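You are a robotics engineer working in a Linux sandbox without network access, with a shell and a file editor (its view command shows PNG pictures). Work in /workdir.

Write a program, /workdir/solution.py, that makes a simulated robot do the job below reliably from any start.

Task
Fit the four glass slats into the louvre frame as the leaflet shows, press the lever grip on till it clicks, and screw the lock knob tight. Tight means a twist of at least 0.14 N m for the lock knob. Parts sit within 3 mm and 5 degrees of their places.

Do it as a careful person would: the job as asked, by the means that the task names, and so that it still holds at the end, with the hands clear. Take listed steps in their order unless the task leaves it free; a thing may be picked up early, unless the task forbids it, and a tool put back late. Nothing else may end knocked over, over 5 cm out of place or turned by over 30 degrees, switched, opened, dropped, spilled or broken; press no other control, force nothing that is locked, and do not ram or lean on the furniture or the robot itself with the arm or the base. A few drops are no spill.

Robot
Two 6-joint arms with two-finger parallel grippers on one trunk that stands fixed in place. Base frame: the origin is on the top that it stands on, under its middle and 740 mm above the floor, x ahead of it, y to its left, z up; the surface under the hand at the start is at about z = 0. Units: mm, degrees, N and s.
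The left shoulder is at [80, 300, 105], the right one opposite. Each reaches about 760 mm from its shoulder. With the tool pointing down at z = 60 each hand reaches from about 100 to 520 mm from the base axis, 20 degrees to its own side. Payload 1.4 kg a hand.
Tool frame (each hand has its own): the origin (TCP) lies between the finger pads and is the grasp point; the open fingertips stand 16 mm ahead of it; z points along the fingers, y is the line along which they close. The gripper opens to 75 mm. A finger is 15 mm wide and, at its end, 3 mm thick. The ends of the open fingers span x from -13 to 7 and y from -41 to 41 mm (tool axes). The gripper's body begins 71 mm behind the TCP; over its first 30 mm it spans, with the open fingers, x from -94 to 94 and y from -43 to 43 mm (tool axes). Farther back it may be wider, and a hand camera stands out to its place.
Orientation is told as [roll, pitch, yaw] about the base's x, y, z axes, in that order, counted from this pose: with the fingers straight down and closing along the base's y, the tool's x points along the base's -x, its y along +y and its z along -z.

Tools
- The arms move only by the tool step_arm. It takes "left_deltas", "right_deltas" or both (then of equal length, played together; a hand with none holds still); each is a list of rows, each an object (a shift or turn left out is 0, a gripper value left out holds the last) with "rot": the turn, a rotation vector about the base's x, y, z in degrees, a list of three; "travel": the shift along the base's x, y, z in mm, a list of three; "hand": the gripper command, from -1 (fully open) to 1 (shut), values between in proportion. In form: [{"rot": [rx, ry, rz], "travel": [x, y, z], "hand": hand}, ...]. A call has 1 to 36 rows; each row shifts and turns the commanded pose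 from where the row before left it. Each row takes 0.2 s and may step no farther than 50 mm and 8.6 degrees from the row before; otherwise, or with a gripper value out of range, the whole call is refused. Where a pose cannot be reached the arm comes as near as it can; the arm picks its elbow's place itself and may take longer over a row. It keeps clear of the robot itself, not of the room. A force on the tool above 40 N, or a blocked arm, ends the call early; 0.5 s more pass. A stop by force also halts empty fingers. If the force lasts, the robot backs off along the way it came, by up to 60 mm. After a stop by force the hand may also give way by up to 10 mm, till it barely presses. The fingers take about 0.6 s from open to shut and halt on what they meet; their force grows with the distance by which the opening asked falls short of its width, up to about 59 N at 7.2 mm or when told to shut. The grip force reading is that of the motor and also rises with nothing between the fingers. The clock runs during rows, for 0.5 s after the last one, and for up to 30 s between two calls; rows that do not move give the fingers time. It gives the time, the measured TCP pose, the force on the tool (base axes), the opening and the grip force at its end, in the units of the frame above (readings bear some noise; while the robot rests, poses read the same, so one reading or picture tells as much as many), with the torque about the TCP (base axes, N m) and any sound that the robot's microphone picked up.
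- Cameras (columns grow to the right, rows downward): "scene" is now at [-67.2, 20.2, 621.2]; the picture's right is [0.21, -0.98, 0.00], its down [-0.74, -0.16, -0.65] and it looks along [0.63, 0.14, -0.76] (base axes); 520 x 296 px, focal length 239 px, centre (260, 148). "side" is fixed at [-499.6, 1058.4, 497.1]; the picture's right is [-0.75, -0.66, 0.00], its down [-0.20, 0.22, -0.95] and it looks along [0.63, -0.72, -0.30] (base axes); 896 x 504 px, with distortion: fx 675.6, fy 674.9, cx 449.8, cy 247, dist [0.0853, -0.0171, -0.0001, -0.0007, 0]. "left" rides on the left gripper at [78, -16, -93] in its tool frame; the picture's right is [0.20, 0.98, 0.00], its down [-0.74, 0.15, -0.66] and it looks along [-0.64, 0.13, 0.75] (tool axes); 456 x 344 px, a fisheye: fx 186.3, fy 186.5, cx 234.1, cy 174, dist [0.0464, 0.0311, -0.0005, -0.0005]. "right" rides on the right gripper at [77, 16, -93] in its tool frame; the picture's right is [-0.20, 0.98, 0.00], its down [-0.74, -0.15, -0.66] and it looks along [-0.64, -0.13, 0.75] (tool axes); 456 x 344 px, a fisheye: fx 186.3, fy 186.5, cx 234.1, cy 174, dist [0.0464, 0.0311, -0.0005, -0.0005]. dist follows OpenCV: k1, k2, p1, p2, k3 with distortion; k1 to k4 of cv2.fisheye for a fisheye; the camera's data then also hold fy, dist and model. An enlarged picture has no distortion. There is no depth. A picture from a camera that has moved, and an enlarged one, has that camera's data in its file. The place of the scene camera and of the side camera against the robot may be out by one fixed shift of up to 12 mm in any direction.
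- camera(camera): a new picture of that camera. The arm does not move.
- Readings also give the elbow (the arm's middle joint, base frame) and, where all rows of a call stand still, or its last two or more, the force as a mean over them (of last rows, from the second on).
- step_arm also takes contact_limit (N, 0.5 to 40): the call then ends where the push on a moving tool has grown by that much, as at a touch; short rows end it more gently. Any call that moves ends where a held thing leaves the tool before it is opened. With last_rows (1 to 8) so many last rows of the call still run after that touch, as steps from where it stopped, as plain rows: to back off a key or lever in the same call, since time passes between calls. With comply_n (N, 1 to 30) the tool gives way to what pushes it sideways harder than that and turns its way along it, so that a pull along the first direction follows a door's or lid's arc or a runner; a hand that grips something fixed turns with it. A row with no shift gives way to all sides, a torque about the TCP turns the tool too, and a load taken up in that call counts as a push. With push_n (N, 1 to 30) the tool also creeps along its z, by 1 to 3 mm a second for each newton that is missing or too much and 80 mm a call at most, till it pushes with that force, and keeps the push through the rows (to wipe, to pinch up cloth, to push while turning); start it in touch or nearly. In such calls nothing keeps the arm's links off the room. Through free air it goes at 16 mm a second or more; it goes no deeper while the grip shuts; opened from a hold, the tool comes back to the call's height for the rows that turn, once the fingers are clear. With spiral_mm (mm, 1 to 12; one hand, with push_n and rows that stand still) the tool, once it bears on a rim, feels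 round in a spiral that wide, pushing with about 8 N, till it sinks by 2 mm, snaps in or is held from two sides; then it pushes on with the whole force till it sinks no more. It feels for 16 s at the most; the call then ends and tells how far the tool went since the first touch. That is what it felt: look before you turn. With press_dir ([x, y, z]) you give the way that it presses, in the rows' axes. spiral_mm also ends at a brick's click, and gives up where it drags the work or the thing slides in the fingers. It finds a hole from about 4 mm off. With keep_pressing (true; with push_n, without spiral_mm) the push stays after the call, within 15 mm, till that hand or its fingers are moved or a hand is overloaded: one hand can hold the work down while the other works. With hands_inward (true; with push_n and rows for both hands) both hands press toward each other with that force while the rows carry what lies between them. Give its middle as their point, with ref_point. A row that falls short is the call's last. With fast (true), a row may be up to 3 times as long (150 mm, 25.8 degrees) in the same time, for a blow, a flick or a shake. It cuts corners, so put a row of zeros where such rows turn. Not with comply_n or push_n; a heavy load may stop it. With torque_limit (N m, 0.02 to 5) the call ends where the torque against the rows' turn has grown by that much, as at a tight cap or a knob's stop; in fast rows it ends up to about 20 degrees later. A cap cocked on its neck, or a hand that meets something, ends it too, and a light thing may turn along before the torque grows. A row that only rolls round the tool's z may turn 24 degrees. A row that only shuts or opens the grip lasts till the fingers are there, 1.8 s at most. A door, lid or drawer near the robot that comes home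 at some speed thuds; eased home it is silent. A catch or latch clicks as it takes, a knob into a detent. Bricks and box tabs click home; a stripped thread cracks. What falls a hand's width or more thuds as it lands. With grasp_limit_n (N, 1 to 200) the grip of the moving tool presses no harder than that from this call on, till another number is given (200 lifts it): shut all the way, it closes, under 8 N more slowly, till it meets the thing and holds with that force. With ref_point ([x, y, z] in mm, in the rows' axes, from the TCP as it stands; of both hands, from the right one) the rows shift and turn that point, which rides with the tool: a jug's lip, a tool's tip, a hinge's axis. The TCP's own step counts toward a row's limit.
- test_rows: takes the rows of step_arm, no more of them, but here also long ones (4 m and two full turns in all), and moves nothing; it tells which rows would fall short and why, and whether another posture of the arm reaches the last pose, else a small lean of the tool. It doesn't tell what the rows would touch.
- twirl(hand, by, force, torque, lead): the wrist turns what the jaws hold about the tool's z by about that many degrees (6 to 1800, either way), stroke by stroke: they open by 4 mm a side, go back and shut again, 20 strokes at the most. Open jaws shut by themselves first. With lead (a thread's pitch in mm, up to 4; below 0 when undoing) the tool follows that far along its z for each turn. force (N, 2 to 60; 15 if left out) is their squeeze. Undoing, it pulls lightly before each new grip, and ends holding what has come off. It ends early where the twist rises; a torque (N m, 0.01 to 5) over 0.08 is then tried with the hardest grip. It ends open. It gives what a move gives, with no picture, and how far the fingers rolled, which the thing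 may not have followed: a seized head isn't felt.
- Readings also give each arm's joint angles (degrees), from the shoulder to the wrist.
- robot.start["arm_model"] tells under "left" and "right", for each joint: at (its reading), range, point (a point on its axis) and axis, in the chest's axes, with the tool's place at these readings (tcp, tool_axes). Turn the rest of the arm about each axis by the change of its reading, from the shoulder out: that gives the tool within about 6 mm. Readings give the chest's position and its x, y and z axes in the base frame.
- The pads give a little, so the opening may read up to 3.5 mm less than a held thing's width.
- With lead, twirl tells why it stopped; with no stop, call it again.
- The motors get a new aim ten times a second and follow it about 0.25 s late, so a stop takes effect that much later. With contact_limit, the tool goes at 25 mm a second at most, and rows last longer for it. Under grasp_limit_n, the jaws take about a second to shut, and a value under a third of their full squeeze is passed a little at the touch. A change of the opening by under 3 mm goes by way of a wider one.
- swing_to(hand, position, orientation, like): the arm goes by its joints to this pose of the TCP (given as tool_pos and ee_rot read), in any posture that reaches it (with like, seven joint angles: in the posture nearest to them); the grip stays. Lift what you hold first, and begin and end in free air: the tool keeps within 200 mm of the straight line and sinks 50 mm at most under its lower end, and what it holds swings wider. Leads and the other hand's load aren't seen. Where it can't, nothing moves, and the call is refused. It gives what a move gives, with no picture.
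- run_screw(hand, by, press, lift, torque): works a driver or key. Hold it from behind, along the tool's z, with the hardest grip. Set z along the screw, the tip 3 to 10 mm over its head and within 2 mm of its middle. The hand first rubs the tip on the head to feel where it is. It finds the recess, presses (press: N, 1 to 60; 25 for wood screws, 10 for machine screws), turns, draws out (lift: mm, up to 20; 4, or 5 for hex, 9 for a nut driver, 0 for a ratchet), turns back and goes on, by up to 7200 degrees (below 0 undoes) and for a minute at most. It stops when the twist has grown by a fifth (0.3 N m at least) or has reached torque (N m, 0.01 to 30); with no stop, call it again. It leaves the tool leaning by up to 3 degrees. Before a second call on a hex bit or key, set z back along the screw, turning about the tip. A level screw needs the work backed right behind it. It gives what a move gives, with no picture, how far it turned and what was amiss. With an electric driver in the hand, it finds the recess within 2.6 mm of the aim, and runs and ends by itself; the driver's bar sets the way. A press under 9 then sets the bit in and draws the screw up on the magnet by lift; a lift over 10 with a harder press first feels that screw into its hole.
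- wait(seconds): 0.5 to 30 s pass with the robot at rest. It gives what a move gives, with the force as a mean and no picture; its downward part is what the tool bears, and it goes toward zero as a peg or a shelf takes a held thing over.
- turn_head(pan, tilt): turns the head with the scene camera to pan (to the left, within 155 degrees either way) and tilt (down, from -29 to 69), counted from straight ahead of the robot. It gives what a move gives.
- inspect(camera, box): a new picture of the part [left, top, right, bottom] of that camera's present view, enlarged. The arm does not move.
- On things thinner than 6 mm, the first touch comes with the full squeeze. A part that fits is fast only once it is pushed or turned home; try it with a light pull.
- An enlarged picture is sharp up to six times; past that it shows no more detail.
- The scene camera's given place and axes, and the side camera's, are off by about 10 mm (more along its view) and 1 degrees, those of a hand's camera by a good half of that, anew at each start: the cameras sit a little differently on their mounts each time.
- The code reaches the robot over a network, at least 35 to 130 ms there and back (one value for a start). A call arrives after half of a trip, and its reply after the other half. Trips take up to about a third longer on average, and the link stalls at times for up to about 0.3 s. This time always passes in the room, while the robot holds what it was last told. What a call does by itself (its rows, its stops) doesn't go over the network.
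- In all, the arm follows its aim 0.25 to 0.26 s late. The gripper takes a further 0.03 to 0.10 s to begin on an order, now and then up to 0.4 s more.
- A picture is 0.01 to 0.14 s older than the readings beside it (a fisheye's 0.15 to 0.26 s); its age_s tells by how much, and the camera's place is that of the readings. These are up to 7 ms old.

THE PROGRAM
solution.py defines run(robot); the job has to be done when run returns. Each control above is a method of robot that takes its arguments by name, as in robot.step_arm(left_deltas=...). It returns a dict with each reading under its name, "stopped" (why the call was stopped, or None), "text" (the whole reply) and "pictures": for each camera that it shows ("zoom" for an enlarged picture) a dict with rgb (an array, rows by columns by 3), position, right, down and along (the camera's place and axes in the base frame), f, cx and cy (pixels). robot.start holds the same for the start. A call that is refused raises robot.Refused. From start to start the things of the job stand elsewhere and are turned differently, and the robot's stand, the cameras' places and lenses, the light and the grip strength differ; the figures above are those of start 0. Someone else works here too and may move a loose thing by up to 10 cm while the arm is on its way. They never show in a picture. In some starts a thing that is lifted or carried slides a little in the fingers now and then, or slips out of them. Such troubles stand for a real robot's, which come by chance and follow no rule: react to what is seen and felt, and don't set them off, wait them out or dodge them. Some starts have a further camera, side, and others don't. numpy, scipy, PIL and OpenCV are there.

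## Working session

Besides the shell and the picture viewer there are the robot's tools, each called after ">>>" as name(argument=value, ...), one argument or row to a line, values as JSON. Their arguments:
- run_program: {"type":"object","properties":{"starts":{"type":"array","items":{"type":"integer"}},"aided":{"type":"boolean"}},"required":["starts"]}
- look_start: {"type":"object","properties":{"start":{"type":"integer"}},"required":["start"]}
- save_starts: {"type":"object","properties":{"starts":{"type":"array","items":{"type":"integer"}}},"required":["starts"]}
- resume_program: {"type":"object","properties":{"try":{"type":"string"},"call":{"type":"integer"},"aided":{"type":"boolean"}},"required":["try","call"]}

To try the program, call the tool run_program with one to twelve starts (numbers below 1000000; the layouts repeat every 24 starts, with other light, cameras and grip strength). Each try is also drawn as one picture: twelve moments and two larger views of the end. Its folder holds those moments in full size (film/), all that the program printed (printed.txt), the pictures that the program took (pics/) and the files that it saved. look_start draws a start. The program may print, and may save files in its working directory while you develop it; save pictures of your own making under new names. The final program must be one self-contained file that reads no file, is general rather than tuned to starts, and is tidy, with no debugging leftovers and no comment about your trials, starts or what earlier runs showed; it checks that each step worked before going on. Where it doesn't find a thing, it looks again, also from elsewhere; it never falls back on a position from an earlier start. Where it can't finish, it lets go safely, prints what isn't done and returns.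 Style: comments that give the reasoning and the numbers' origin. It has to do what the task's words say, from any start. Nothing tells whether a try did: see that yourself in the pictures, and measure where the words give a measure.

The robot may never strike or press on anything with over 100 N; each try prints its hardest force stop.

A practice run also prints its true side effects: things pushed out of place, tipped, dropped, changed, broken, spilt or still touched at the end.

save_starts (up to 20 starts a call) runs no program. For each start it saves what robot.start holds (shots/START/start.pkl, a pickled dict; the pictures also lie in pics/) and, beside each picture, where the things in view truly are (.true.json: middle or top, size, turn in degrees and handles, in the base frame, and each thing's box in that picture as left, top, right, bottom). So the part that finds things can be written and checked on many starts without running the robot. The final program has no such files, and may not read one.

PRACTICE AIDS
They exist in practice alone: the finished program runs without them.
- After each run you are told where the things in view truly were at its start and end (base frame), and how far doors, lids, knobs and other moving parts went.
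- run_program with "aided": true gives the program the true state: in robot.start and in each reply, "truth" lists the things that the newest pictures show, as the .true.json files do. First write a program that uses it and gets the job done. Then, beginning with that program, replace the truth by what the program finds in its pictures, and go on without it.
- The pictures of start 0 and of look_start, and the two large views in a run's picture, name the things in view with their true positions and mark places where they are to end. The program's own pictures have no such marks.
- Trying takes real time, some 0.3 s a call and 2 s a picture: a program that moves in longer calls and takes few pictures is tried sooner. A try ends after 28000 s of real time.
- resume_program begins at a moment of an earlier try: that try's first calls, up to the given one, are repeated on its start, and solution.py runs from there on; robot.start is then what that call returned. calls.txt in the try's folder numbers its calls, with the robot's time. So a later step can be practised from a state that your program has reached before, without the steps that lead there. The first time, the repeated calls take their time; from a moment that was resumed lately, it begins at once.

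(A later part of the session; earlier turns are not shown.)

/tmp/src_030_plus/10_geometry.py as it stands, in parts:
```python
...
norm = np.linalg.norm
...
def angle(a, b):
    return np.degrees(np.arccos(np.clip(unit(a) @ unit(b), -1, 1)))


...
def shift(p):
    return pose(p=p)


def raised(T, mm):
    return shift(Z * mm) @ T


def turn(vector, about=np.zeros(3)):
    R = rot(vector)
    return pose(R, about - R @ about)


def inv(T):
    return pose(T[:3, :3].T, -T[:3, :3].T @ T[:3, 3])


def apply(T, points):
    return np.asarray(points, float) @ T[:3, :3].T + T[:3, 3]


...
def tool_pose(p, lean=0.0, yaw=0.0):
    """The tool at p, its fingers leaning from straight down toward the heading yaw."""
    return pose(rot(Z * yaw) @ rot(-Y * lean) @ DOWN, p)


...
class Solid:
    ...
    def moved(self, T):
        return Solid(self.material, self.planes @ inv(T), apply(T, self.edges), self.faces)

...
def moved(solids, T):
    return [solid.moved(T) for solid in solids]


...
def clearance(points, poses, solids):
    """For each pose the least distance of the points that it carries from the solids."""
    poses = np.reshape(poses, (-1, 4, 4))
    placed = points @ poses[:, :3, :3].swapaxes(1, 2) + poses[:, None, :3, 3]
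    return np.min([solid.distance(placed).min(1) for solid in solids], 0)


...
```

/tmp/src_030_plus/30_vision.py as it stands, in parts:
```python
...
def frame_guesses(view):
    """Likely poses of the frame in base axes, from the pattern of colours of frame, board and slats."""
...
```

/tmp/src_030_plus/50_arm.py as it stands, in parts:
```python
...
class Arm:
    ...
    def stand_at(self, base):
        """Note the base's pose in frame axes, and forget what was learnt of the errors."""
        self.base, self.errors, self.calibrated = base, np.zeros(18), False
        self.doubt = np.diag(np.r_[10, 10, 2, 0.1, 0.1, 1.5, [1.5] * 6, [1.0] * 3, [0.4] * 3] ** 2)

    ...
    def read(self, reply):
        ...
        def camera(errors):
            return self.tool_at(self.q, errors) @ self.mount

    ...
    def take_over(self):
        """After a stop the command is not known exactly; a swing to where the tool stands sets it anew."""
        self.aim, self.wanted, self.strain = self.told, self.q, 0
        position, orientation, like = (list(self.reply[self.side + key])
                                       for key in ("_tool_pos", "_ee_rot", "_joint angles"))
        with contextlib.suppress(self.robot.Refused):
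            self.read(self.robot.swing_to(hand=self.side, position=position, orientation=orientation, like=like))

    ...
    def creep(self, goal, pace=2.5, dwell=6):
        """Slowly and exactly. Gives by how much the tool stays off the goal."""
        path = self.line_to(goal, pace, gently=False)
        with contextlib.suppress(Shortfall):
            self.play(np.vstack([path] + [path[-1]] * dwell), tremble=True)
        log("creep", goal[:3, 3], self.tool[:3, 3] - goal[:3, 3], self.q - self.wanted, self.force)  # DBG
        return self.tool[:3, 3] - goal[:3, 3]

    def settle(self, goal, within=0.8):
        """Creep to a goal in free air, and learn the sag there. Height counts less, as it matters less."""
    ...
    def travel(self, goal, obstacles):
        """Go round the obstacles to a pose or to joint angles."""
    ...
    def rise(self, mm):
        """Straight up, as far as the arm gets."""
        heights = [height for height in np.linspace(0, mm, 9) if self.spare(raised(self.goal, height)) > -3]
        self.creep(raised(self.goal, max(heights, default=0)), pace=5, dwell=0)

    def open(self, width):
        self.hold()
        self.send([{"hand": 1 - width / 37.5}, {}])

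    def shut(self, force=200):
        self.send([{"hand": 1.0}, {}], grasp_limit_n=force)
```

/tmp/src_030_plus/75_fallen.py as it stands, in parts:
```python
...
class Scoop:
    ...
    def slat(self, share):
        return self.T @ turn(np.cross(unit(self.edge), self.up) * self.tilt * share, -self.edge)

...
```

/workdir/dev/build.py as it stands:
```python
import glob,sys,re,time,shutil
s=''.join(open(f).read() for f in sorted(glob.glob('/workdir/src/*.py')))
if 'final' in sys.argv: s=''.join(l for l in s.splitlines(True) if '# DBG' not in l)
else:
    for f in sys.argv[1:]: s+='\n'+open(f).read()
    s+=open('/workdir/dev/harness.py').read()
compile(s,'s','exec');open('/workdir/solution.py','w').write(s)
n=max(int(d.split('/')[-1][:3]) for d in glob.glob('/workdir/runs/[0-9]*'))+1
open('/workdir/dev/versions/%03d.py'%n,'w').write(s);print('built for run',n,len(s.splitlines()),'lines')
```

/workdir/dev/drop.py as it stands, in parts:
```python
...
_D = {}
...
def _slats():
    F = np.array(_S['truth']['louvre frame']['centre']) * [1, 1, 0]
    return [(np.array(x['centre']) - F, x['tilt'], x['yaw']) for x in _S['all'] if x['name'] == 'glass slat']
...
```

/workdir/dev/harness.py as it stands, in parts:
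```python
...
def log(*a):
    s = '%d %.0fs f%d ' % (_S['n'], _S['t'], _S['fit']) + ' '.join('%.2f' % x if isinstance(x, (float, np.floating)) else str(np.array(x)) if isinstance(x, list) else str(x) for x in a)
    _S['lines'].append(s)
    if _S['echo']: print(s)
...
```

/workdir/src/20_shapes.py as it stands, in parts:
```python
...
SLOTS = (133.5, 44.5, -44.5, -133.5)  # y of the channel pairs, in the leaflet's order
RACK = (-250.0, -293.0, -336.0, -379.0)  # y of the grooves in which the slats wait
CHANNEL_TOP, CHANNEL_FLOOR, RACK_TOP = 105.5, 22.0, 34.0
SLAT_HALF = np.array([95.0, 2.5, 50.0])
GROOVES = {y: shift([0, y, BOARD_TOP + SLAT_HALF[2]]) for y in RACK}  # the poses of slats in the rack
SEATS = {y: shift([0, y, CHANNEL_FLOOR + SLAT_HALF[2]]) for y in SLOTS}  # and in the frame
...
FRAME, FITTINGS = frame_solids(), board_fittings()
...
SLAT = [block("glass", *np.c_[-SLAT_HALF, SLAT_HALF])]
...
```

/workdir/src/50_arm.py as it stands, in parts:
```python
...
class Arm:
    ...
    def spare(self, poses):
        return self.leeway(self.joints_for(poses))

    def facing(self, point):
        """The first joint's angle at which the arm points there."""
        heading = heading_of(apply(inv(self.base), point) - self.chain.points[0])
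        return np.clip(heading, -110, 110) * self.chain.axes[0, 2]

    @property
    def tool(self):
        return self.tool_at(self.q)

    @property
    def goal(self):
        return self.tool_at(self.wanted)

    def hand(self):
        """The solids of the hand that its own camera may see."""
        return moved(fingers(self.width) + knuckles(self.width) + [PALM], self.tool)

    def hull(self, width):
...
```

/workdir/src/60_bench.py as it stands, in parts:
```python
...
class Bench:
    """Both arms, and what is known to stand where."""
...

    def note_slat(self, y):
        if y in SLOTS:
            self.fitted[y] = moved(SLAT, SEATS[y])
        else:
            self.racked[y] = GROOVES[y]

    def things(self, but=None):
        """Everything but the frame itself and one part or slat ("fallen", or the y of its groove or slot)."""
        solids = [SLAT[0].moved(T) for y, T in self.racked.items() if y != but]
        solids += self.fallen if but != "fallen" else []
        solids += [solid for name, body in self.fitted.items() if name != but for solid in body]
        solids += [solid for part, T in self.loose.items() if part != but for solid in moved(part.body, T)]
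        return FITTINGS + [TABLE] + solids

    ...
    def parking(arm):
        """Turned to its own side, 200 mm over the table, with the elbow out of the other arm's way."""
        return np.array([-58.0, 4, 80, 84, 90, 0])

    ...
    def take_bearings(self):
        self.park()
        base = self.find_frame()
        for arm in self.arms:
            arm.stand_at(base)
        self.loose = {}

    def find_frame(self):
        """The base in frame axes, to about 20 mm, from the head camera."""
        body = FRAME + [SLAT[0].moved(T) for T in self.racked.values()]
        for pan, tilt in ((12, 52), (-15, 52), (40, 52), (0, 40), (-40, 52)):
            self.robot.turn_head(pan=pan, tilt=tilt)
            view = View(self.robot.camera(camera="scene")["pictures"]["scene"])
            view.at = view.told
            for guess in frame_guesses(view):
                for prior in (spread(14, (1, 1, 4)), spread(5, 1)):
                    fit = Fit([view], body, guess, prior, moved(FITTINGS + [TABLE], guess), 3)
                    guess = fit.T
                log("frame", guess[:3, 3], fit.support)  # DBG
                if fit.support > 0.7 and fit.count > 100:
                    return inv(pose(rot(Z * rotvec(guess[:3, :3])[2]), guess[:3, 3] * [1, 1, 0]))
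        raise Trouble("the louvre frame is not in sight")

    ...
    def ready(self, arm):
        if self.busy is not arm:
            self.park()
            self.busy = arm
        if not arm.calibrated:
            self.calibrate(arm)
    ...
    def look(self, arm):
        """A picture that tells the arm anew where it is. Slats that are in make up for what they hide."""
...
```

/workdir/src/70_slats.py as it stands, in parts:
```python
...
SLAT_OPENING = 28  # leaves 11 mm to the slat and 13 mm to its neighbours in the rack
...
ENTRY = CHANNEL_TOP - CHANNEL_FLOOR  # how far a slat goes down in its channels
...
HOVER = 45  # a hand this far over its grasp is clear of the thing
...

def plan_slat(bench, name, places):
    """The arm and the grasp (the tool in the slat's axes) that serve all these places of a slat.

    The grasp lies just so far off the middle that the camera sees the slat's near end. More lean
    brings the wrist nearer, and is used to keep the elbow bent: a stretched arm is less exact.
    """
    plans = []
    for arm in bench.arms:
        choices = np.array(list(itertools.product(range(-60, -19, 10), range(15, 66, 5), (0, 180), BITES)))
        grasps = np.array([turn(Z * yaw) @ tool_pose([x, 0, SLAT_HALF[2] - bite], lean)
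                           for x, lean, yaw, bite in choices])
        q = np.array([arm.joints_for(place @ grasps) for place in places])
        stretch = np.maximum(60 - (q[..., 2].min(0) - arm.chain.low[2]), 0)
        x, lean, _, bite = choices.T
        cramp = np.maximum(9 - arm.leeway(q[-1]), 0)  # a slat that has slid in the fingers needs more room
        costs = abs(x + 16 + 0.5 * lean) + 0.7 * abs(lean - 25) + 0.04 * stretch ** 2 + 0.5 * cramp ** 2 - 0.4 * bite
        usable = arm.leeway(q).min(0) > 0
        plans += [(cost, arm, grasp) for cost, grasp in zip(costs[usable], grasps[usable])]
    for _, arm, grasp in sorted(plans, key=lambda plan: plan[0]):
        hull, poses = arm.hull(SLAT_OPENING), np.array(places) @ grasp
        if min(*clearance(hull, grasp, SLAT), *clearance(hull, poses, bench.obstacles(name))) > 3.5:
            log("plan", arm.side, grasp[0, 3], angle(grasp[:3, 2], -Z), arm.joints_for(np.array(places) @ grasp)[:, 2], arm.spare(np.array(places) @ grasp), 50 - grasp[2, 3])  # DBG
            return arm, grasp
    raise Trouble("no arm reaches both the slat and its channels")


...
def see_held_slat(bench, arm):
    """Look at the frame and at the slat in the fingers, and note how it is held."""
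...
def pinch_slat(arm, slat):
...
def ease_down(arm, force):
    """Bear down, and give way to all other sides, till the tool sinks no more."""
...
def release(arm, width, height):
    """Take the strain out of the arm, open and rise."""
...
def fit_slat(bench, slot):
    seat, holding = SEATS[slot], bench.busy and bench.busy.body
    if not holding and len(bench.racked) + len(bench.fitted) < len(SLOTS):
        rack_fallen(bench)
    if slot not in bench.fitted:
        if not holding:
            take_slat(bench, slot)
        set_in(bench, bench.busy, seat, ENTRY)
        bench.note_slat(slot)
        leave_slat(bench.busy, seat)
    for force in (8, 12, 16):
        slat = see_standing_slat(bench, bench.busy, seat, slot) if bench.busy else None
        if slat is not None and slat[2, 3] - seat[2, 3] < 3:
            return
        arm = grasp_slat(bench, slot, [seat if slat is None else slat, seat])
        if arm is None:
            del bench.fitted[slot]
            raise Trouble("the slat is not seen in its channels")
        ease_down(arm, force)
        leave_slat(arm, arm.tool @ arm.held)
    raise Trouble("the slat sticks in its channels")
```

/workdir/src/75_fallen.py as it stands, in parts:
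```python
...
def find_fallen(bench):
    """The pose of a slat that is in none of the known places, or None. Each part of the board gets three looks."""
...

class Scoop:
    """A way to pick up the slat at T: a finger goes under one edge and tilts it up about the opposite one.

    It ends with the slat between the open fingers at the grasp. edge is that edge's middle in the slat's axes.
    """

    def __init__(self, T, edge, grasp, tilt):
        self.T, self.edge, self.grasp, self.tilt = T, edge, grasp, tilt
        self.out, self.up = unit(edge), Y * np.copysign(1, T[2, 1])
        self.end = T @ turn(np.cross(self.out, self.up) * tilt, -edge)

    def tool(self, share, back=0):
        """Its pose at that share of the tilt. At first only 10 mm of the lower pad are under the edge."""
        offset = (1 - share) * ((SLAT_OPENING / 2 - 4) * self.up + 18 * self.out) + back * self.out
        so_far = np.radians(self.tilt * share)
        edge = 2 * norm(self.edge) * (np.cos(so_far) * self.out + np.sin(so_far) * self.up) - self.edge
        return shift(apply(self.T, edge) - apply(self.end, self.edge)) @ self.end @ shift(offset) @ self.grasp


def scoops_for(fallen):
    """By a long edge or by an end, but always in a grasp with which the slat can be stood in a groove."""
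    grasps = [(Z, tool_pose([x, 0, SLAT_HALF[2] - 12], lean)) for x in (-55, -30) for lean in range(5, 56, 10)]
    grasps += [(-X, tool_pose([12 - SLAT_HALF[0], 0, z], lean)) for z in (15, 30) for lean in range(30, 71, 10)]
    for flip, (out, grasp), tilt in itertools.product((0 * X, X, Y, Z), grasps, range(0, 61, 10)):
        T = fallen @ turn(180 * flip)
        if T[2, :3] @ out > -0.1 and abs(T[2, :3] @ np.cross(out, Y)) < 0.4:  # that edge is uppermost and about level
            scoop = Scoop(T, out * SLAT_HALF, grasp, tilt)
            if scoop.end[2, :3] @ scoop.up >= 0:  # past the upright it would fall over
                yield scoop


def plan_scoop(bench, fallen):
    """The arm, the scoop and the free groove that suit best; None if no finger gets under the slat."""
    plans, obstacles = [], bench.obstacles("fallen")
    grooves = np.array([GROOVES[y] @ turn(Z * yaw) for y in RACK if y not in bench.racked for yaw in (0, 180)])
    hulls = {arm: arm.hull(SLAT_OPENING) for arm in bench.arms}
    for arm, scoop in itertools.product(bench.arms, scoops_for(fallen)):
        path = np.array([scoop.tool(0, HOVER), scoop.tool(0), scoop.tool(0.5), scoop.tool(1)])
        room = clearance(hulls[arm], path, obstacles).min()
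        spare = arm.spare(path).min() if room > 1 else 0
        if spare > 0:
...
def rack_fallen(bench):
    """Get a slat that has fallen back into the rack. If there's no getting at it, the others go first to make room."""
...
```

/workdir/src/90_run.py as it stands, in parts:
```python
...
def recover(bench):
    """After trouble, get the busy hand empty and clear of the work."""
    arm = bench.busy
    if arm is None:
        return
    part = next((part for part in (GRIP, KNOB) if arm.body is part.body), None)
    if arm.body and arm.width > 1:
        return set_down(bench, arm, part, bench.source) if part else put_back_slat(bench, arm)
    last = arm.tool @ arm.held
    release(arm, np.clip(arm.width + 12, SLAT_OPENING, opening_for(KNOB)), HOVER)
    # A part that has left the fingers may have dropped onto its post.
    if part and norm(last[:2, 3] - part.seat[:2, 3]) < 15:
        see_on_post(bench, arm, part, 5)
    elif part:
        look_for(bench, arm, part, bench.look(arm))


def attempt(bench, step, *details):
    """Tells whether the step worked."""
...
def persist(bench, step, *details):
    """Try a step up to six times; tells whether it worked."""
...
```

View /tmp/a.png

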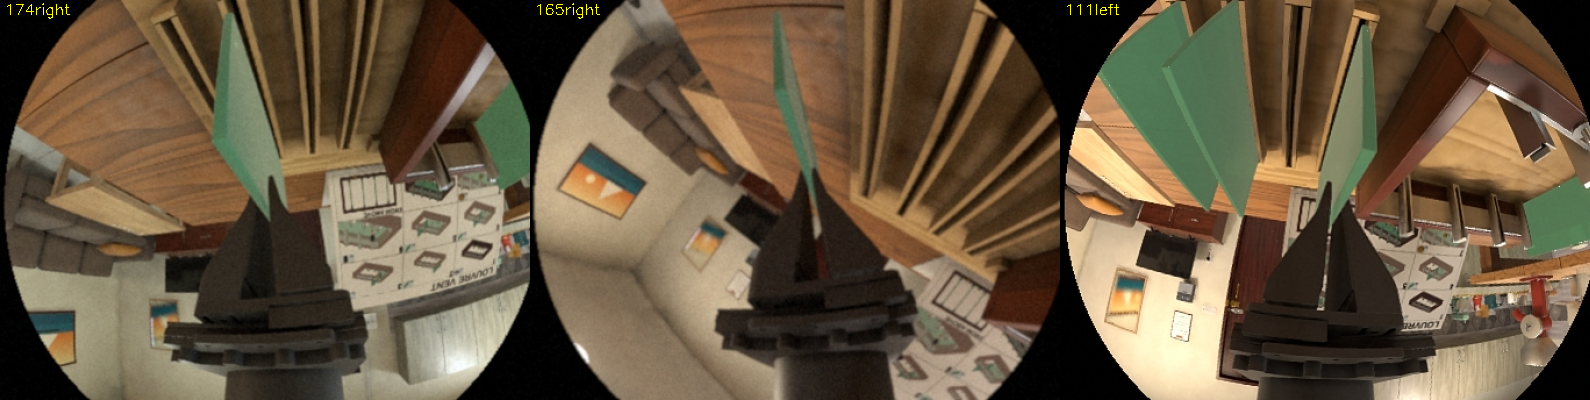

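```bash
cd /workdir; python3 - <<'E'
import sys; sys.path.insert(0,'dev'); from ed import sub
s=open('src/75_fallen.py').read()
s=s[:s.index('class Scoop')]+'''class Scoop:
    """A way to pick up the slat at T: a finger goes under one edge and tilts it up about the opposite one.

    out points to that edge in the slat's axes. It ends with the slat between the open fingers at the
    grasp. Where there is little room they start shallower, and go deeper once the slat is steeper.
    """

    def __init__(self, T, out, grasp, tilt, shallower):
        self.T, self.out, self.grasp, self.tilt, self.shallower = T, out, grasp, tilt, shallower
        self.edge, self.up = out * SLAT_HALF, Y * np.copysign(1, T[2, 1])
        self.end = T @ turn(np.cross(out, self.up) * tilt, -self.edge)

    def tool(self, share, back=0):
        """Its pose at that share of the tilt. It starts with the lower pad 1.5 mm under the slat."""
        offset = (1 - share) * (SLAT_OPENING / 2 - 4) * self.up + ((1 - share ** 3) * self.shallower + back) * self.out
        so_far = np.radians(self.tilt * share)
        edge = 2 * norm(self.edge) * (np.cos(so_far) * self.out + np.sin(so_far) * self.up) - self.edge
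        return shift(apply(self.T, edge) - apply(self.end, self.edge)) @ self.end @ shift(offset) @ self.grasp

    def risk(self):
        """A slat may slide off if it is tilted far, pushed along while still flat, or held far off its middle."""
        return self.tilt / 10 + self.shallower * (0.05 + abs(self.end[2, 1]) / 3) + abs(self.grasp[0, 3]) / 15


def scoops_for(fallen, out, grasp):
    for flip in (0 * X, X, Y, Z):  # a slat looks the same in these four attitudes
        T = fallen @ turn(180 * flip)
        if T[2, :3] @ out > -0.1 and abs(T[2, :3] @ np.cross(out, Y)) < 0.4:  # that edge is uppermost and about level
            for shallower in (0, 9, 18):
                # The upper finger has to clear the slat, which would fall over if tilted past the upright.
                most = min(30 + 1.7 * shallower, abs(angle(T[:3, 1], Z) - 90))
                yield from (Scoop(T, out, grasp, tilt, shallower) for tilt in np.arange(0, most + 0.1, 10))


def plan_scoop(bench, fallen, seat):
    """The arm and the scoop that get the slat to that seat best, by a long edge or by an end; or None."""
    grasps = [(Z, tool_pose([x, 0, SLAT_HALF[2] - 12], lean)) for x in (-50, -30) for lean in range(15, 56, 10)]
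    grasps += [(-X, tool_pose([12 - SLAT_HALF[0], 0, z], lean)) for z in (15, 30) for lean in range(30, 71, 10)]
    plans, obstacles = [], bench.obstacles("fallen")
    for arm, (out, grasp) in itertools.product(bench.arms, grasps):
        hull, lean = arm.hull(SLAT_OPENING), angle(grasp[:3, 2], -Z)
        at_seat = arm.spare([seat @ grasp, raised(seat, ENTRY + 20) @ grasp]).min()
        if at_seat < 0 or clearance(hull, seat @ grasp, obstacles) < 3.5:
            continue
        for scoop in scoops_for(fallen, out, grasp):
            path = np.array([scoop.tool(0, HOVER), scoop.tool(0), scoop.tool(0.5), scoop.tool(1)])
            room = clearance(hull, path, obstacles).min()
            spare = min(arm.spare(path).min(), at_seat) if room > 1 else 0
            if spare > 0:
                plans.append((min(room, 6) + min(spare, 9) / 3 - scoop.risk() - abs(lean - 25) / 12, arm, scoop))
    return max(plans, key=lambda plan: plan[0])[1:] if plans else None


def scoop_up(bench, arm, scoop):
    log("scoop", arm.side, scoop.edge, scoop.tilt, scoop.shallower, scoop.grasp[:3, 3], angle(scoop.grasp[:3, 2], -Z))  # DBG
    bench.ready(arm)
    arm.open(SLAT_OPENING)
    arm.travel(scoop.tool(0, HOVER), bench.obstacles())
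    arm.settle(scoop.tool(0, HOVER), within=2)
    bench.look(arm)
    arm.settle(scoop.tool(0, 34 - scoop.shallower), within=1)  # the fingertips are 6 mm off the edge
    for share in np.linspace(0, 1, 6):
        arm.creep(scoop.tool(share), dwell=2)
    bench.fallen, bench.source = [], GROOVES[max(set(RACK) - set(bench.racked))]
    pinch_slat(arm, scoop.end)
    arm.rise(30)
    see_held_slat(bench, arm)


def drag_to_end(bench, fallen):
    """Draw a slat that lies flat on the empty rack along by the fingertips, till it overhangs the last bar."""
    arm, way = bench.arms[1], np.array([0, RACK[-1] - 10, fallen[2, 3]]) - fallen[:3, 3]
    touch = tool_pose(fallen[:3, 3] + Z * SLAT_HALF[1], 10) @ shift(-Z * 16)
    bench.ready(arm)
    arm.shut()
    arm.travel(raised(touch, HOVER), bench.obstacles())
    arm.settle(raised(touch, 25), within=2)
    bench.look(arm)
    arm.creep(raised(touch, -16))
    for share in (0.25, 0.5, 0.75, 1):
        arm.creep(shift(way * share) @ raised(touch, -16), pace=2)
        log("dragged", [s for s in _slats() if s[0][2] < 60])  # DBG
    release(arm, 75, HOVER)


def take_fallen(bench, slot):
    """Pick up a slat that has fallen, if it is found and a hand can get it to that slot."""
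    for _ in range(4):
        bench.fallen = []
        T = find_fallen(bench)
        if T is None:
            return
        name = min(RACK + SLOTS, key=lambda y: abs(y - T[1, 3]))
        if norm(T[:2, 3] - [0, name]) < 6 and abs(T[1, 1]) > 0.99:  # it has dropped into a place made for it
            return bench.note_slat(name)
        bench.fallen = moved(SLAT, T)
        plan = plan_scoop(bench, T, SEATS[slot])
        if plan is not None:
            return scoop_up(bench, *plan)
        if bench.racked or abs(T[2, 1]) < 0.98 or abs(T[2, 3] - RACK_TOP) > 10:
            return
        drag_to_end(bench, T)


'''
open('src/75_fallen.py','w').write(s)
sub('70',('''    seat, holding = SEATS[slot], bench.busy and bench.busy.body
    if not holding and len(bench.racked) + len(bench.fitted) < len(SLOTS):
        rack_fallen(bench)
    if slot not in bench.fitted:
        if not holding:
''','''    seat = SEATS[slot]
    if not bench.holding and len(bench.racked) + len(bench.fitted) < len(SLOTS):
        take_fallen(bench, slot)  # if there's no getting at it, the others go first, which makes room
    if slot not in bench.fitted:
        if not bench.holding:
'''))
sub('60',('''    def note_slat''','''    @property
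    def holding(self):
        return bool(self.busy and self.busy.body)

    def note_slat'''),
('''        body = FRAME + [SLAT[0].moved(T) for T in self.racked.values()]
''','''        body = FRAME + [solid for solid in self.things() if solid.material == "glass"]
        so_far = [inv(arm.base) for arm in self.arms[:1] if arm.base[:3, 3].any()]
'''),
('''            for guess in frame_guesses(view):''','''            for guess in so_far + frame_guesses(view):'''))
sub('90',('''    arm = bench.busy
    if arm and arm.body:
        ease_down(arm, 4)
        release(arm, arm.width + 20, HOVER)
''','''    if bench.holding:
        ease_down(bench.busy, 4)
        release(bench.busy, bench.busy.width + 20, HOVER)
'''))
E
cat > dev/exp14.py <<'E'
def run(robot):
    _D.update(k=9, dropped=True)
    bench = Bench(robot)
    robot.camera(camera='scene'); robot.camera(camera='right'); robot.camera(camera='left')
    F = np.array(_F + [0.]); bench.racked = {}
    for y in SLOTS[:3]: bench.note_slat(y)
    for a in bench.arms: a.stand_at(shift(-F)); a.take_over()
    for a in bench.arms: a.travel(bench.parking(a), bench.obstacles())
    bench.take_bearings()
    print('recovered' if attempt(bench, fit_slat, SLOTS[3]) or attempt(bench, recover) and attempt(bench, fit_slat, SLOTS[3]) else 'FAILED')
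    persist(bench, stand_back)
E
echo "_F=[315,90]" > /tmp/F.py; python3 dev/build.py dev/drop.py dev/exp14.py /tmp/F.py
```

```text
built for run 32 2055 lines
```

>>> resume_program(
  try="031_start179",
  call=206,
  aided=true,
)

```text
start 179: the program ran to its end; ended at 548 s after 0 calls; force stops 0; side effects: none; picture: runs/032_start179/film.png
truly, at the start (base frame, mm): glass slat middle [315.0, -160.0, 62.0], turned -90.0 degrees; glass slat middle [315.0, -203.0, 62.0], turned -90.0 degrees; glass slat middle [314.0, -246.0, 62.0], turned -90.0 degrees; glass slat middle [315.0, -291.0, 62.0], turned -90.0 degrees; lever grip middle [405.0, 418.0, 20.0], turned -179.0 degrees; lock knob middle [195.0, 355.0, 21.0], turned -49.0 degrees; louvre frame middle [315.0, 90.0, 68.0], turned -90.0 degrees; louvre work board middle [335.0, 40.0, 17.0], turned -90.0 degrees; louvre leaflet middle [615.0, 40.0, 133.0], turned -90.0 degrees
truly, at the end (base frame, mm): glass slat middle [316.0, 224.0, 72.0], turned -90.0 degrees; glass slat middle [316.0, 134.0, 72.0], turned -90.0 degrees; glass slat middle [350.0, -156.0, 37.0], turned -87.0 degrees; glass slat middle [316.0, 45.0, 72.0], turned -90.0 degrees; lever grip middle [405.0, 418.0, 20.0], turned -179.0 degrees; lock knob middle [195.0, 355.0, 21.0], turned -49.0 degrees; louvre work board middle [335.0, 40.0, 17.0], turned -90.0 degrees; louvre frame middle [316.0, 90.0, 68.0], turned -90.0 degrees; louvre leaflet middle [615.0, 40.0, 133.0], turned -90.0 degrees
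EXC at call 0  = [Arm(robot, side) for side in ("left", "right")]
                 ~~~^^^^^^^^^^^^^
  File "solution.py", line 641, in __init__
    self.lens = View(robot.start["pictures"][side])
                     ~~~~~~~~~~~~~~~~~~~~~~~^^^^^^
KeyError: 'left'
```

```bash
cd /workdir; python3 - <<'E'
s=open('dev/exp14.py').read()
s=s.replace('''    bench = Bench(robot)
    robot.camera(camera='scene'); robot.camera(camera='right'); robot.camera(camera='left')
''','''    robot.start = dict(robot.start, pictures={c: robot.camera(camera=c)['pictures'][c] for c in ('scene', 'left', 'right')})
    bench = Bench(robot)
''')
open('dev/exp14.py','w').write(s)
E
python3 dev/build.py dev/drop.py dev/exp14.py /tmp/F.py
```

```text
built for run 33 2055 lines
```

>>> resume_program(
  try="031_start179",
  call=206,
  aided=true,
)

```text
start 179: the program ran to its end; ended at 689 s after 56 calls; force stops 0; side effects: none; picture: runs/033_start179/film.png
truly, at the start (base frame, mm): glass slat middle [315.0, -160.0, 62.0], turned -90.0 degrees; glass slat middle [315.0, -203.0, 62.0], turned -90.0 degrees; glass slat middle [314.0, -246.0, 62.0], turned -90.0 degrees; glass slat middle [315.0, -291.0, 62.0], turned -90.0 degrees; lever grip middle [405.0, 418.0, 20.0], turned -179.0 degrees; lock knob middle [195.0, 355.0, 21.0], turned -49.0 degrees; louvre frame middle [315.0, 90.0, 68.0], turned -90.0 degrees; louvre work board middle [335.0, 40.0, 17.0], turned -90.0 degrees; louvre leaflet middle [615.0, 40.0, 133.0], turned -90.0 degrees
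truly, at the end (base frame, mm): glass slat middle [316.0, 224.0, 72.0], turned -90.0 degrees; glass slat middle [316.0, 134.0, 72.0], turned -90.0 degrees; glass slat middle [350.0, -158.0, 37.0], turned -84.0 degrees; glass slat middle [316.0, 45.0, 72.0], turned -90.0 degrees; lever grip middle [405.0, 418.0, 20.0], turned -179.0 degrees; lock knob middle [195.0, 355.0, 21.0], turned -49.0 degrees
Trouble: setting an array element with a sequence. The requested array has an inhomogeneous shape after 2 dimensions. The detected shape was (1, 3) + inhomogeneous part.
Trouble: setting an array element with a sequence. The requested array has an inhomogeneous shape after 2 dimensions. The detected shape was (1, 3) + inhomogeneous part.
FAILED
```

```bash
cd /workdir; cat > dev/g <<'E'
#!/bin/bash
# g RUN_start pattern [head] [width]
grep -h "$2" /workdir/runs/$1/log.txt | sed 's/  */ /g; s/\(\.[0-9]\)[0-9]*\([] ]\)/\1\2/g; s/\[ /[/g; s/ [0-9]*s f[0-9]*//' | head -${3:-30} | cut -c1-${4:-140}
E
chmod +x dev/g; dev/g 033_start179 "fallen\|scoop\|TROUBLE\|frame \|dragged\|creep.* 3[0-9]\.[0-9 ]*\] \[" 30
```

```text
9 frame [316.6 109.1 4.3] 0.93
29 fallen -250 1460.5 [33.4 -246.3 39.7] [34.4 -246.1 36.4 ] [0. -0.0 -1. ] 1.0 212 ERR [0.4 -0.1 -0.6]
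34 creep [31.6 -246.1 38.6] [1.3 -0.2 16.4] [0.1 -2.1 -1.4 2.1 0.4 -0.2] [-0.7 -0.5 8.9]
35 creep [23.0 -281.8 38.6] [10.5 26.1 16.5 ] [1. -1.2 -2.1 -1.5 -4.9 1.4 ] [-0.9 3.2 5.9]
35 TROUBLE fit_slat ValueError('setting an array element with a sequence. The requested array has an inhomogeneous shape after 2 dimensions.
47 fallen -250 1465.9 [34.3 -247.0 39.5] [34.9 -247.0 36.7] [0.0 0. 1. ] 1.0 215 ERR [0.9 -0. -0.2]
52 creep [32.1 -247.0 39.0] [0.6 -0.0 16.1] [0.1 -1.7 -1.8 2.6 0.4 -0.1] [-1.3 -1.3 8.9]
53 creep [23.4 -282.5 39.0] [9.3 27.2 16.1] [1.3 -1.7 -1.5 -2.0 -4.6 1.8] [-0.9 3.1 5.5]
53 TROUBLE fit_slat ValueError('setting an array element with a sequence. The requested array has an inhomogeneous shape after 2 dimensions.
```

```bash
cd /workdir; sed -i 's/log("dragged", \[s for s in _slats() if s\[0\]\[2\] < 60\])/log("dragged", str([s for s in _slats() if s[0][2] < 60]))/' src/75_fallen.py; python3 dev/build.py dev/drop.py dev/exp14.py /tmp/F.py
```

```text
built for run 34 2055 lines
```

>>> resume_program(
  try="031_start179",
  call=206,
  aided=true,
)

```text
start 179: the program ran to its end; ended at 788 s after 89 calls; force stops 0; side effects: none; picture: runs/034_start179/film.png
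truly, at the start (base frame, mm): glass slat middle [315.0, -160.0, 62.0], turned -90.0 degrees; glass slat middle [315.0, -203.0, 62.0], turned -90.0 degrees; glass slat middle [314.0, -246.0, 62.0], turned -90.0 degrees; glass slat middle [315.0, -291.0, 62.0], turned -90.0 degrees; lever grip middle [405.0, 418.0, 20.0], turned -179.0 degrees; lock knob middle [195.0, 355.0, 21.0], turned -49.0 degrees; louvre frame middle [315.0, 90.0, 68.0], turned -90.0 degrees; louvre work board middle [335.0, 40.0, 17.0], turned -90.0 degrees; louvre leaflet middle [615.0, 40.0, 133.0], turned -90.0 degrees
truly, at the end (base frame, mm): glass slat middle [315.0, 224.0, 72.0], turned -90.0 degrees; glass slat middle [316.0, 134.0, 72.0], turned -90.0 degrees; glass slat middle [316.0, -44.0, 72.0], turned -90.0 degrees; glass slat middle [316.0, 45.0, 72.0], turned -90.0 degrees; lever grip middle [405.0, 418.0, 20.0], turned -179.0 degrees; lock knob middle [195.0, 355.0, 21.0], turned -49.0 degrees
recovered
```

```bash
cd /workdir; dev/g 034_start179 "fallen\|scoop\|TROUBLE\|dragged\|creep.* 3[0-9]\.[0-9 ]*\] \[" 14
```

```text
29 fallen -250 1459.8 [34.3 -246.5 39.8] [34.5 -246.1 36.4 ] [-0. 0.0 1. ] 1.0 212 ERR [0.5 -0.1 -0.6]
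34 creep [31.7 -246.1 38.6] [0.2 -0.9 16.5 ] [0.0 -2.0 -1.5 2.5 0.4 -0.2] [-1.7 -0.1 10.4]
35 creep [23.1 -281.8 38.6] [9.2 26.8 16.4] [1.1 -1.3 -1.9 -1.4 -5.0 1.5 ] [-1.5 3.3 6.6]
35 dragged [(array([34., -247., 37.]), 90, -84.0)]
36 creep [14.4 -317.5 38.6] [18.8 27.3 16.2] [1.0 -1.2 -2.0 -3.0 -5.1 1.6 ] [-0.1 3.7 7.2]
36 dragged [(array([34., -248., 37.]), 90, 78.0)]
37 creep [5.8 -353.2 38.6] [11.6 24.2 3.1] [1.1 0.1 -0.5 -2.9 -5.5 1.7] [0.7 7.4 -1.4]
37 dragged [(array([34., -249., 37.]), 90, -83.0)]
38 creep [-2.7 -389. 38.6] [19.6 55.6 3.7] [3.4 0.7 -0.1 -5.5 -13.0 4.4] [3.8 17.4 -4.3]
38 dragged [(array([34., -249., 37.]), 90, -82.0)]
50 fallen -250 1453.2 [35.9 -246.5 40.9] [35.6 -245.9 37.8] [0.0 0.2 0.9] 1.0 215 ERR [0.6 0. 0.9]
50 scoop right [0. 0. 50.] 10.0 9 [-30. 0. 38.] 25.00
```

```bash
cd /workdir; python3 - <<'E'
s=open('src/75_fallen.py').read()
s=s[:s.index('class Scoop')]+'''class Scoop:
    """A way to pick up a slat: one finger goes under its upper long edge and tilts it up about the other.

    It ends with the slat between the open fingers at the grasp. Where there is little room they start
    shallower, and go deeper once the slat is steeper. An edge that lies on a bar is first shoved off it.
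    """

    def __init__(self, fallen, grasp, tilt, shallower, shove):
        self.grasp, self.tilt, self.shallower = grasp, tilt, shallower
        self.start, self.side = fallen @ shift(-Z * shove), np.copysign(1, fallen[2, 1])
        self.run_up = shift(fallen[:3, 2] * (shove + 10 if shove else 0))  # the tip comes down before the edge
        # A slat may slide off if it is tilted far, or pushed along while it is still flat.
        self.risk = (tilt + shove) / 10 + shallower * (0.05 + abs(self.slat(1)[2, 1]) / 3)

    def slat(self, share):
        return self.start @ turn(-X * self.side * self.tilt * share, -Z * SLAT_HALF[2])

    def tool(self, share, back=0):
        """Its pose at that share of the tilt. It starts with the lower pad 1.5 mm under the slat."""
        offset = [0, (1 - share) * (SLAT_OPENING / 2 - 4) * self.side, (1 - share ** 3) * self.shallower + back]
        lag = apply(self.slat(share) - self.slat(1), Z * SLAT_HALF[2])
        return shift(lag) @ self.slat(1) @ shift(offset) @ self.grasp


def scoops_for(fallen, grasp):
    flat = abs(fallen[2, 1]) > 0.99
    for flip, shallower in itertools.product((0 * X, X, Y, Z), (0, 9, 18)):
        T = fallen @ turn(180 * flip)  # a slat looks the same in these four attitudes
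        if T[2, 2] > -0.1 and abs(T[2, 0]) < 0.4:
            # The upper finger has to clear the slat, which would fall over if tilted past the upright.
            tilts = np.arange(0, min(30 + 1.2 * shallower, abs(angle(T[:3, 1], Z) - 90)) + 0.1, 10)
            for tilt, shove in itertools.product(tilts, (0, 8, 16, 24, 32) if flat else (0,)):
                yield Scoop(T, grasp, tilt, shallower, shove)


def plan_scoop(bench, fallen, seat):
    """The arm and the scoop that get the slat to that seat best; None if no finger gets under it."""
    plans, obstacles = [], bench.obstacles("fallen")
    for arm, x, lean in itertools.product(bench.arms, (-50, -30), range(15, 56, 10)):
        hull, grasp = arm.hull(SLAT_OPENING), tool_pose([x, 0, SLAT_HALF[2] - 12], lean)
        at_seat = arm.spare([seat @ grasp, raised(seat, ENTRY + 20) @ grasp]).min()
        if at_seat < 0 or clearance(hull, seat @ grasp, obstacles + moved(SLAT, seat)) < 3.5:
            continue
        for scoop in scoops_for(fallen, grasp):
            path = np.array([scoop.run_up @ scoop.tool(0, HOVER), scoop.tool(0), scoop.tool(0.5), scoop.tool(1)])
            room = clearance(hull, path, obstacles).min()
            spare = min(arm.spare(path).min(), at_seat) if room > 1 else 0
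            if spare > 0:
                plans.append((min(room, 6) + min(spare, 9) / 3 - scoop.risk - awkwardness(x, lean) / 12, arm, scoop))
    return max(plans, key=lambda plan: plan[0])[1:] if plans else None


def scoop_up(bench, arm, scoop):
    log("scoop", arm.side, scoop.tilt, scoop.shallower, scoop.run_up[:3, 3], scoop.grasp[:3, 3], angle(scoop.grasp[:3, 2], -Z))  # DBG
    bench.ready(arm)
    arm.open(SLAT_OPENING)
    arm.travel(scoop.run_up @ scoop.tool(0, HOVER), bench.obstacles())
    arm.settle(arm.goal, within=2)
    bench.look(arm)
    arm.settle(scoop.run_up @ scoop.tool(0, 36 - scoop.shallower), within=1)  # the tips are 8 mm off the edge
    arm.creep(scoop.run_up @ scoop.tool(0), dwell=0)
    for share in np.linspace(0, 1, 6):
        arm.creep(scoop.tool(share), dwell=2)
        log("scooping", str([s for s in _slats() if abs(s[0][1] - arm.tool[1, 3]) < 70]))  # DBG
    bench.fallen, bench.source = [], GROOVES[max(set(RACK) - set(bench.racked))]
    pinch_slat(arm, scoop.slat(1))
    arm.rise(30)
    see_held_slat(bench, arm)


def take_fallen(bench, slot):
    """Pick up a slat that has fallen, if it is found and a hand can get it to that slot."""
    bench.fallen = []
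    T = find_fallen(bench)
    if T is None:
        return
    nearest = min(RACK + SLOTS, key=lambda y: abs(y - T[1, 3]))
    if norm(T[:2, 3] - [0, nearest]) < 6 and abs(T[1, 1]) > 0.99:  # it has dropped into a place made for it
        return bench.note_slat(nearest)
    bench.fallen = moved(SLAT, T)
    plan = plan_scoop(bench, T, SEATS[slot])
    if plan is not None:
        scoop_up(bench, *plan)


'''
open('src/75_fallen.py','w').write(s)
import sys; sys.path.insert(0,'dev'); from ed import sub
sub('70',('''def plan_slat(bench, name, places):
    """The arm and the grasp (the tool in the slat's axes) that serve all these places of a slat.

    The grasp lies just so far off the middle that the camera sees the slat's near end. More lean
    brings the wrist nearer, and is used to keep the elbow bent: a stretched arm is less exact.
''','''def awkwardness(x, lean):
    """The best grasp leans by 25 degrees, and lies just so far off the middle that the camera sees the near end."""
    return abs(x + 16 + 0.5 * lean) + 0.7 * abs(lean - 25)


def plan_slat(bench, name, places):
    """The arm and the grasp (the tool in the slat's axes) that serve all these places of a slat.

    More lean brings the wrist nearer, and is used to keep the elbow bent: a stretched arm is less exact.
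'''),
('''        costs = abs(x + 16 + 0.5 * lean) + 0.7 * abs(lean - 25) + 0.04''','''        costs = awkwardness(x, lean) + 0.04'''))
E
python3 dev/build.py dev/drop.py dev/exp14.py /tmp/F.py
```

```text
built for run 35 2040 lines
```

>>> resume_program(
  try="031_start179",
  call=206,
  aided=true,
)

```text
start 179: the program ran to its end; ended at 723 s after 65 calls; force stops 1, the hardest at 43 N; side effects: none; picture: runs/035_start179/film.png
truly, at the start (base frame, mm): glass slat middle [315.0, -160.0, 62.0], turned -90.0 degrees; glass slat middle [315.0, -203.0, 62.0], turned -90.0 degrees; glass slat middle [314.0, -246.0, 62.0], turned -90.0 degrees; glass slat middle [315.0, -291.0, 62.0], turned -90.0 degrees; lever grip middle [405.0, 418.0, 20.0], turned -179.0 degrees; lock knob middle [195.0, 355.0, 21.0], turned -49.0 degrees; louvre frame middle [315.0, 90.0, 68.0], turned -90.0 degrees; louvre work board middle [335.0, 40.0, 17.0], turned -90.0 degrees; louvre leaflet middle [615.0, 40.0, 133.0], turned -90.0 degrees
truly, at the end (base frame, mm): glass slat middle [316.0, 229.0, 72.0], turned -90.0 degrees; glass slat middle [316.0, 139.0, 72.0], turned -90.0 degrees; glass slat middle [352.0, -151.0, 37.0], turned -87.0 degrees; glass slat middle [316.0, 50.0, 72.0], turned -90.0 degrees; lever grip middle [405.0, 418.0, 20.0], turned -179.0 degrees; lock knob middle [195.0, 359.0, 21.0], turned -49.0 degrees
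Trouble: the fingers have not shut on the slat
Trouble: the right arm stopped in row 16 (right hand): the force on the tool passed its limit at 43 N (the readings are from after the stop); the commanded pose is now the measured one
FAILED
```

```bash
cd /workdir; dev/g 035_start179 "fallen\|scoop\|TROUBLE\|creep\|width" 22
```

```text
29 fallen -250 1470.9 [33.5 -246.1 39.0] [34.2 -246.1 36.5] [0.0 -0.0 -1. ] 1.0 214 ERR [0.3 -0.1 -0.5]
29 scoop right 50.0 18 [-0.2 -42. 0.4] [-30. 0. 38.] 25.00
32 creep [3.5 -330.5 82.8] [0.2 0.1 -1.1 ] [0.2 0.0 0.0 -0.2 0.4 0.1] [0.8 -0.7 -1.1]
34 creep [3.7 -313.4 61.9] [-0.8 1.2 0.4] [0.2 -0.2 0.0 0.1 0.0 0.2] [0.1 0.1 -1.4]
35 creep [3.7 -313.4 61.9] [0.9 -0.0 -0.2] [0.0 0.1 -0.0 -0.2 0.0 -0.0] [0.1 -0.5 -0.9]
36 creep [3.9 -302. 48. ] [0.9 1.1 1.7] [0.2 0.0 -0.3 0.1 -0.2 -0.0] [1. -0.5 0.7]
37 creep [4.1 -260. 47.5] [3.0 -31.0 0.6] [-3.8 -2.7 -1.5 6.1 5.4 -3.2] [-11.1 -21.8 17.8]
37 scooping [(array([34., -246., 37.]), 90, 69.0)]
38 creep [4.0 -259.7 63.4] [4.1 -31.2 -13.1] [-2.4 -0.7 -0.1 3.1 7.9 -3.1] [-5.6 -14.4 6.3]
38 scooping [(array([34., -246., 37.]), 90, 63.0)]
39 creep [3.9 -255.9 78.2] [4.7 -34.7 -25.7] [-2.3 0.8 1.1 1.1 9.3 -3.7] [0.8 -9.5 -3.6]
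39 scooping [(array([34., -246., 37.]), 90, -72.0)]
40 creep [3.9 -248.1 90.5] [5.2 -40.7 -35.3] [-2.1 1.7 1.7 1.0 11.6 -4.1] [2. -11.6 -6.2]
40 scooping [(array([34., -246., 37.]), 90, -87.0)]
41 creep [3.9 -236.2 99.3] [5.3 -50.5 -41.6] [-2.7 2. 1.9 2.3 13.8 -4.8] [3.4 -12.8 -6.7]
41 scooping [(array([34., -247., 37.]), 90, -87.0)]
42 creep [4.0 -219.7 103.4] [5.9 -64.0 -45.9 ] [-3.4 1.4 2.0 4.3 16.7 -5.9] [2.5 -16.3 -7.7]
42 scooping [(array([34., -247., 37.]), 90, -87.0)]
43 width 0.0 38.50
43 TROUBLE fit_slat Trouble('the fingers have not shut on the slat')
46 creep [4.2 -222.9 141.6] [3.9 0.7 -1.0] [-0.0 0.6 -0.0 -1.0 0.1 -0.0] [1.4 0.3 0.1]
55 fallen -250 1529.3 [37.2 -246.1 40.1] [36.4 -245.1 37.5] [0.0 0.0 1. ] 0.9 157 ERR [0.4 0.8 0.5]
```

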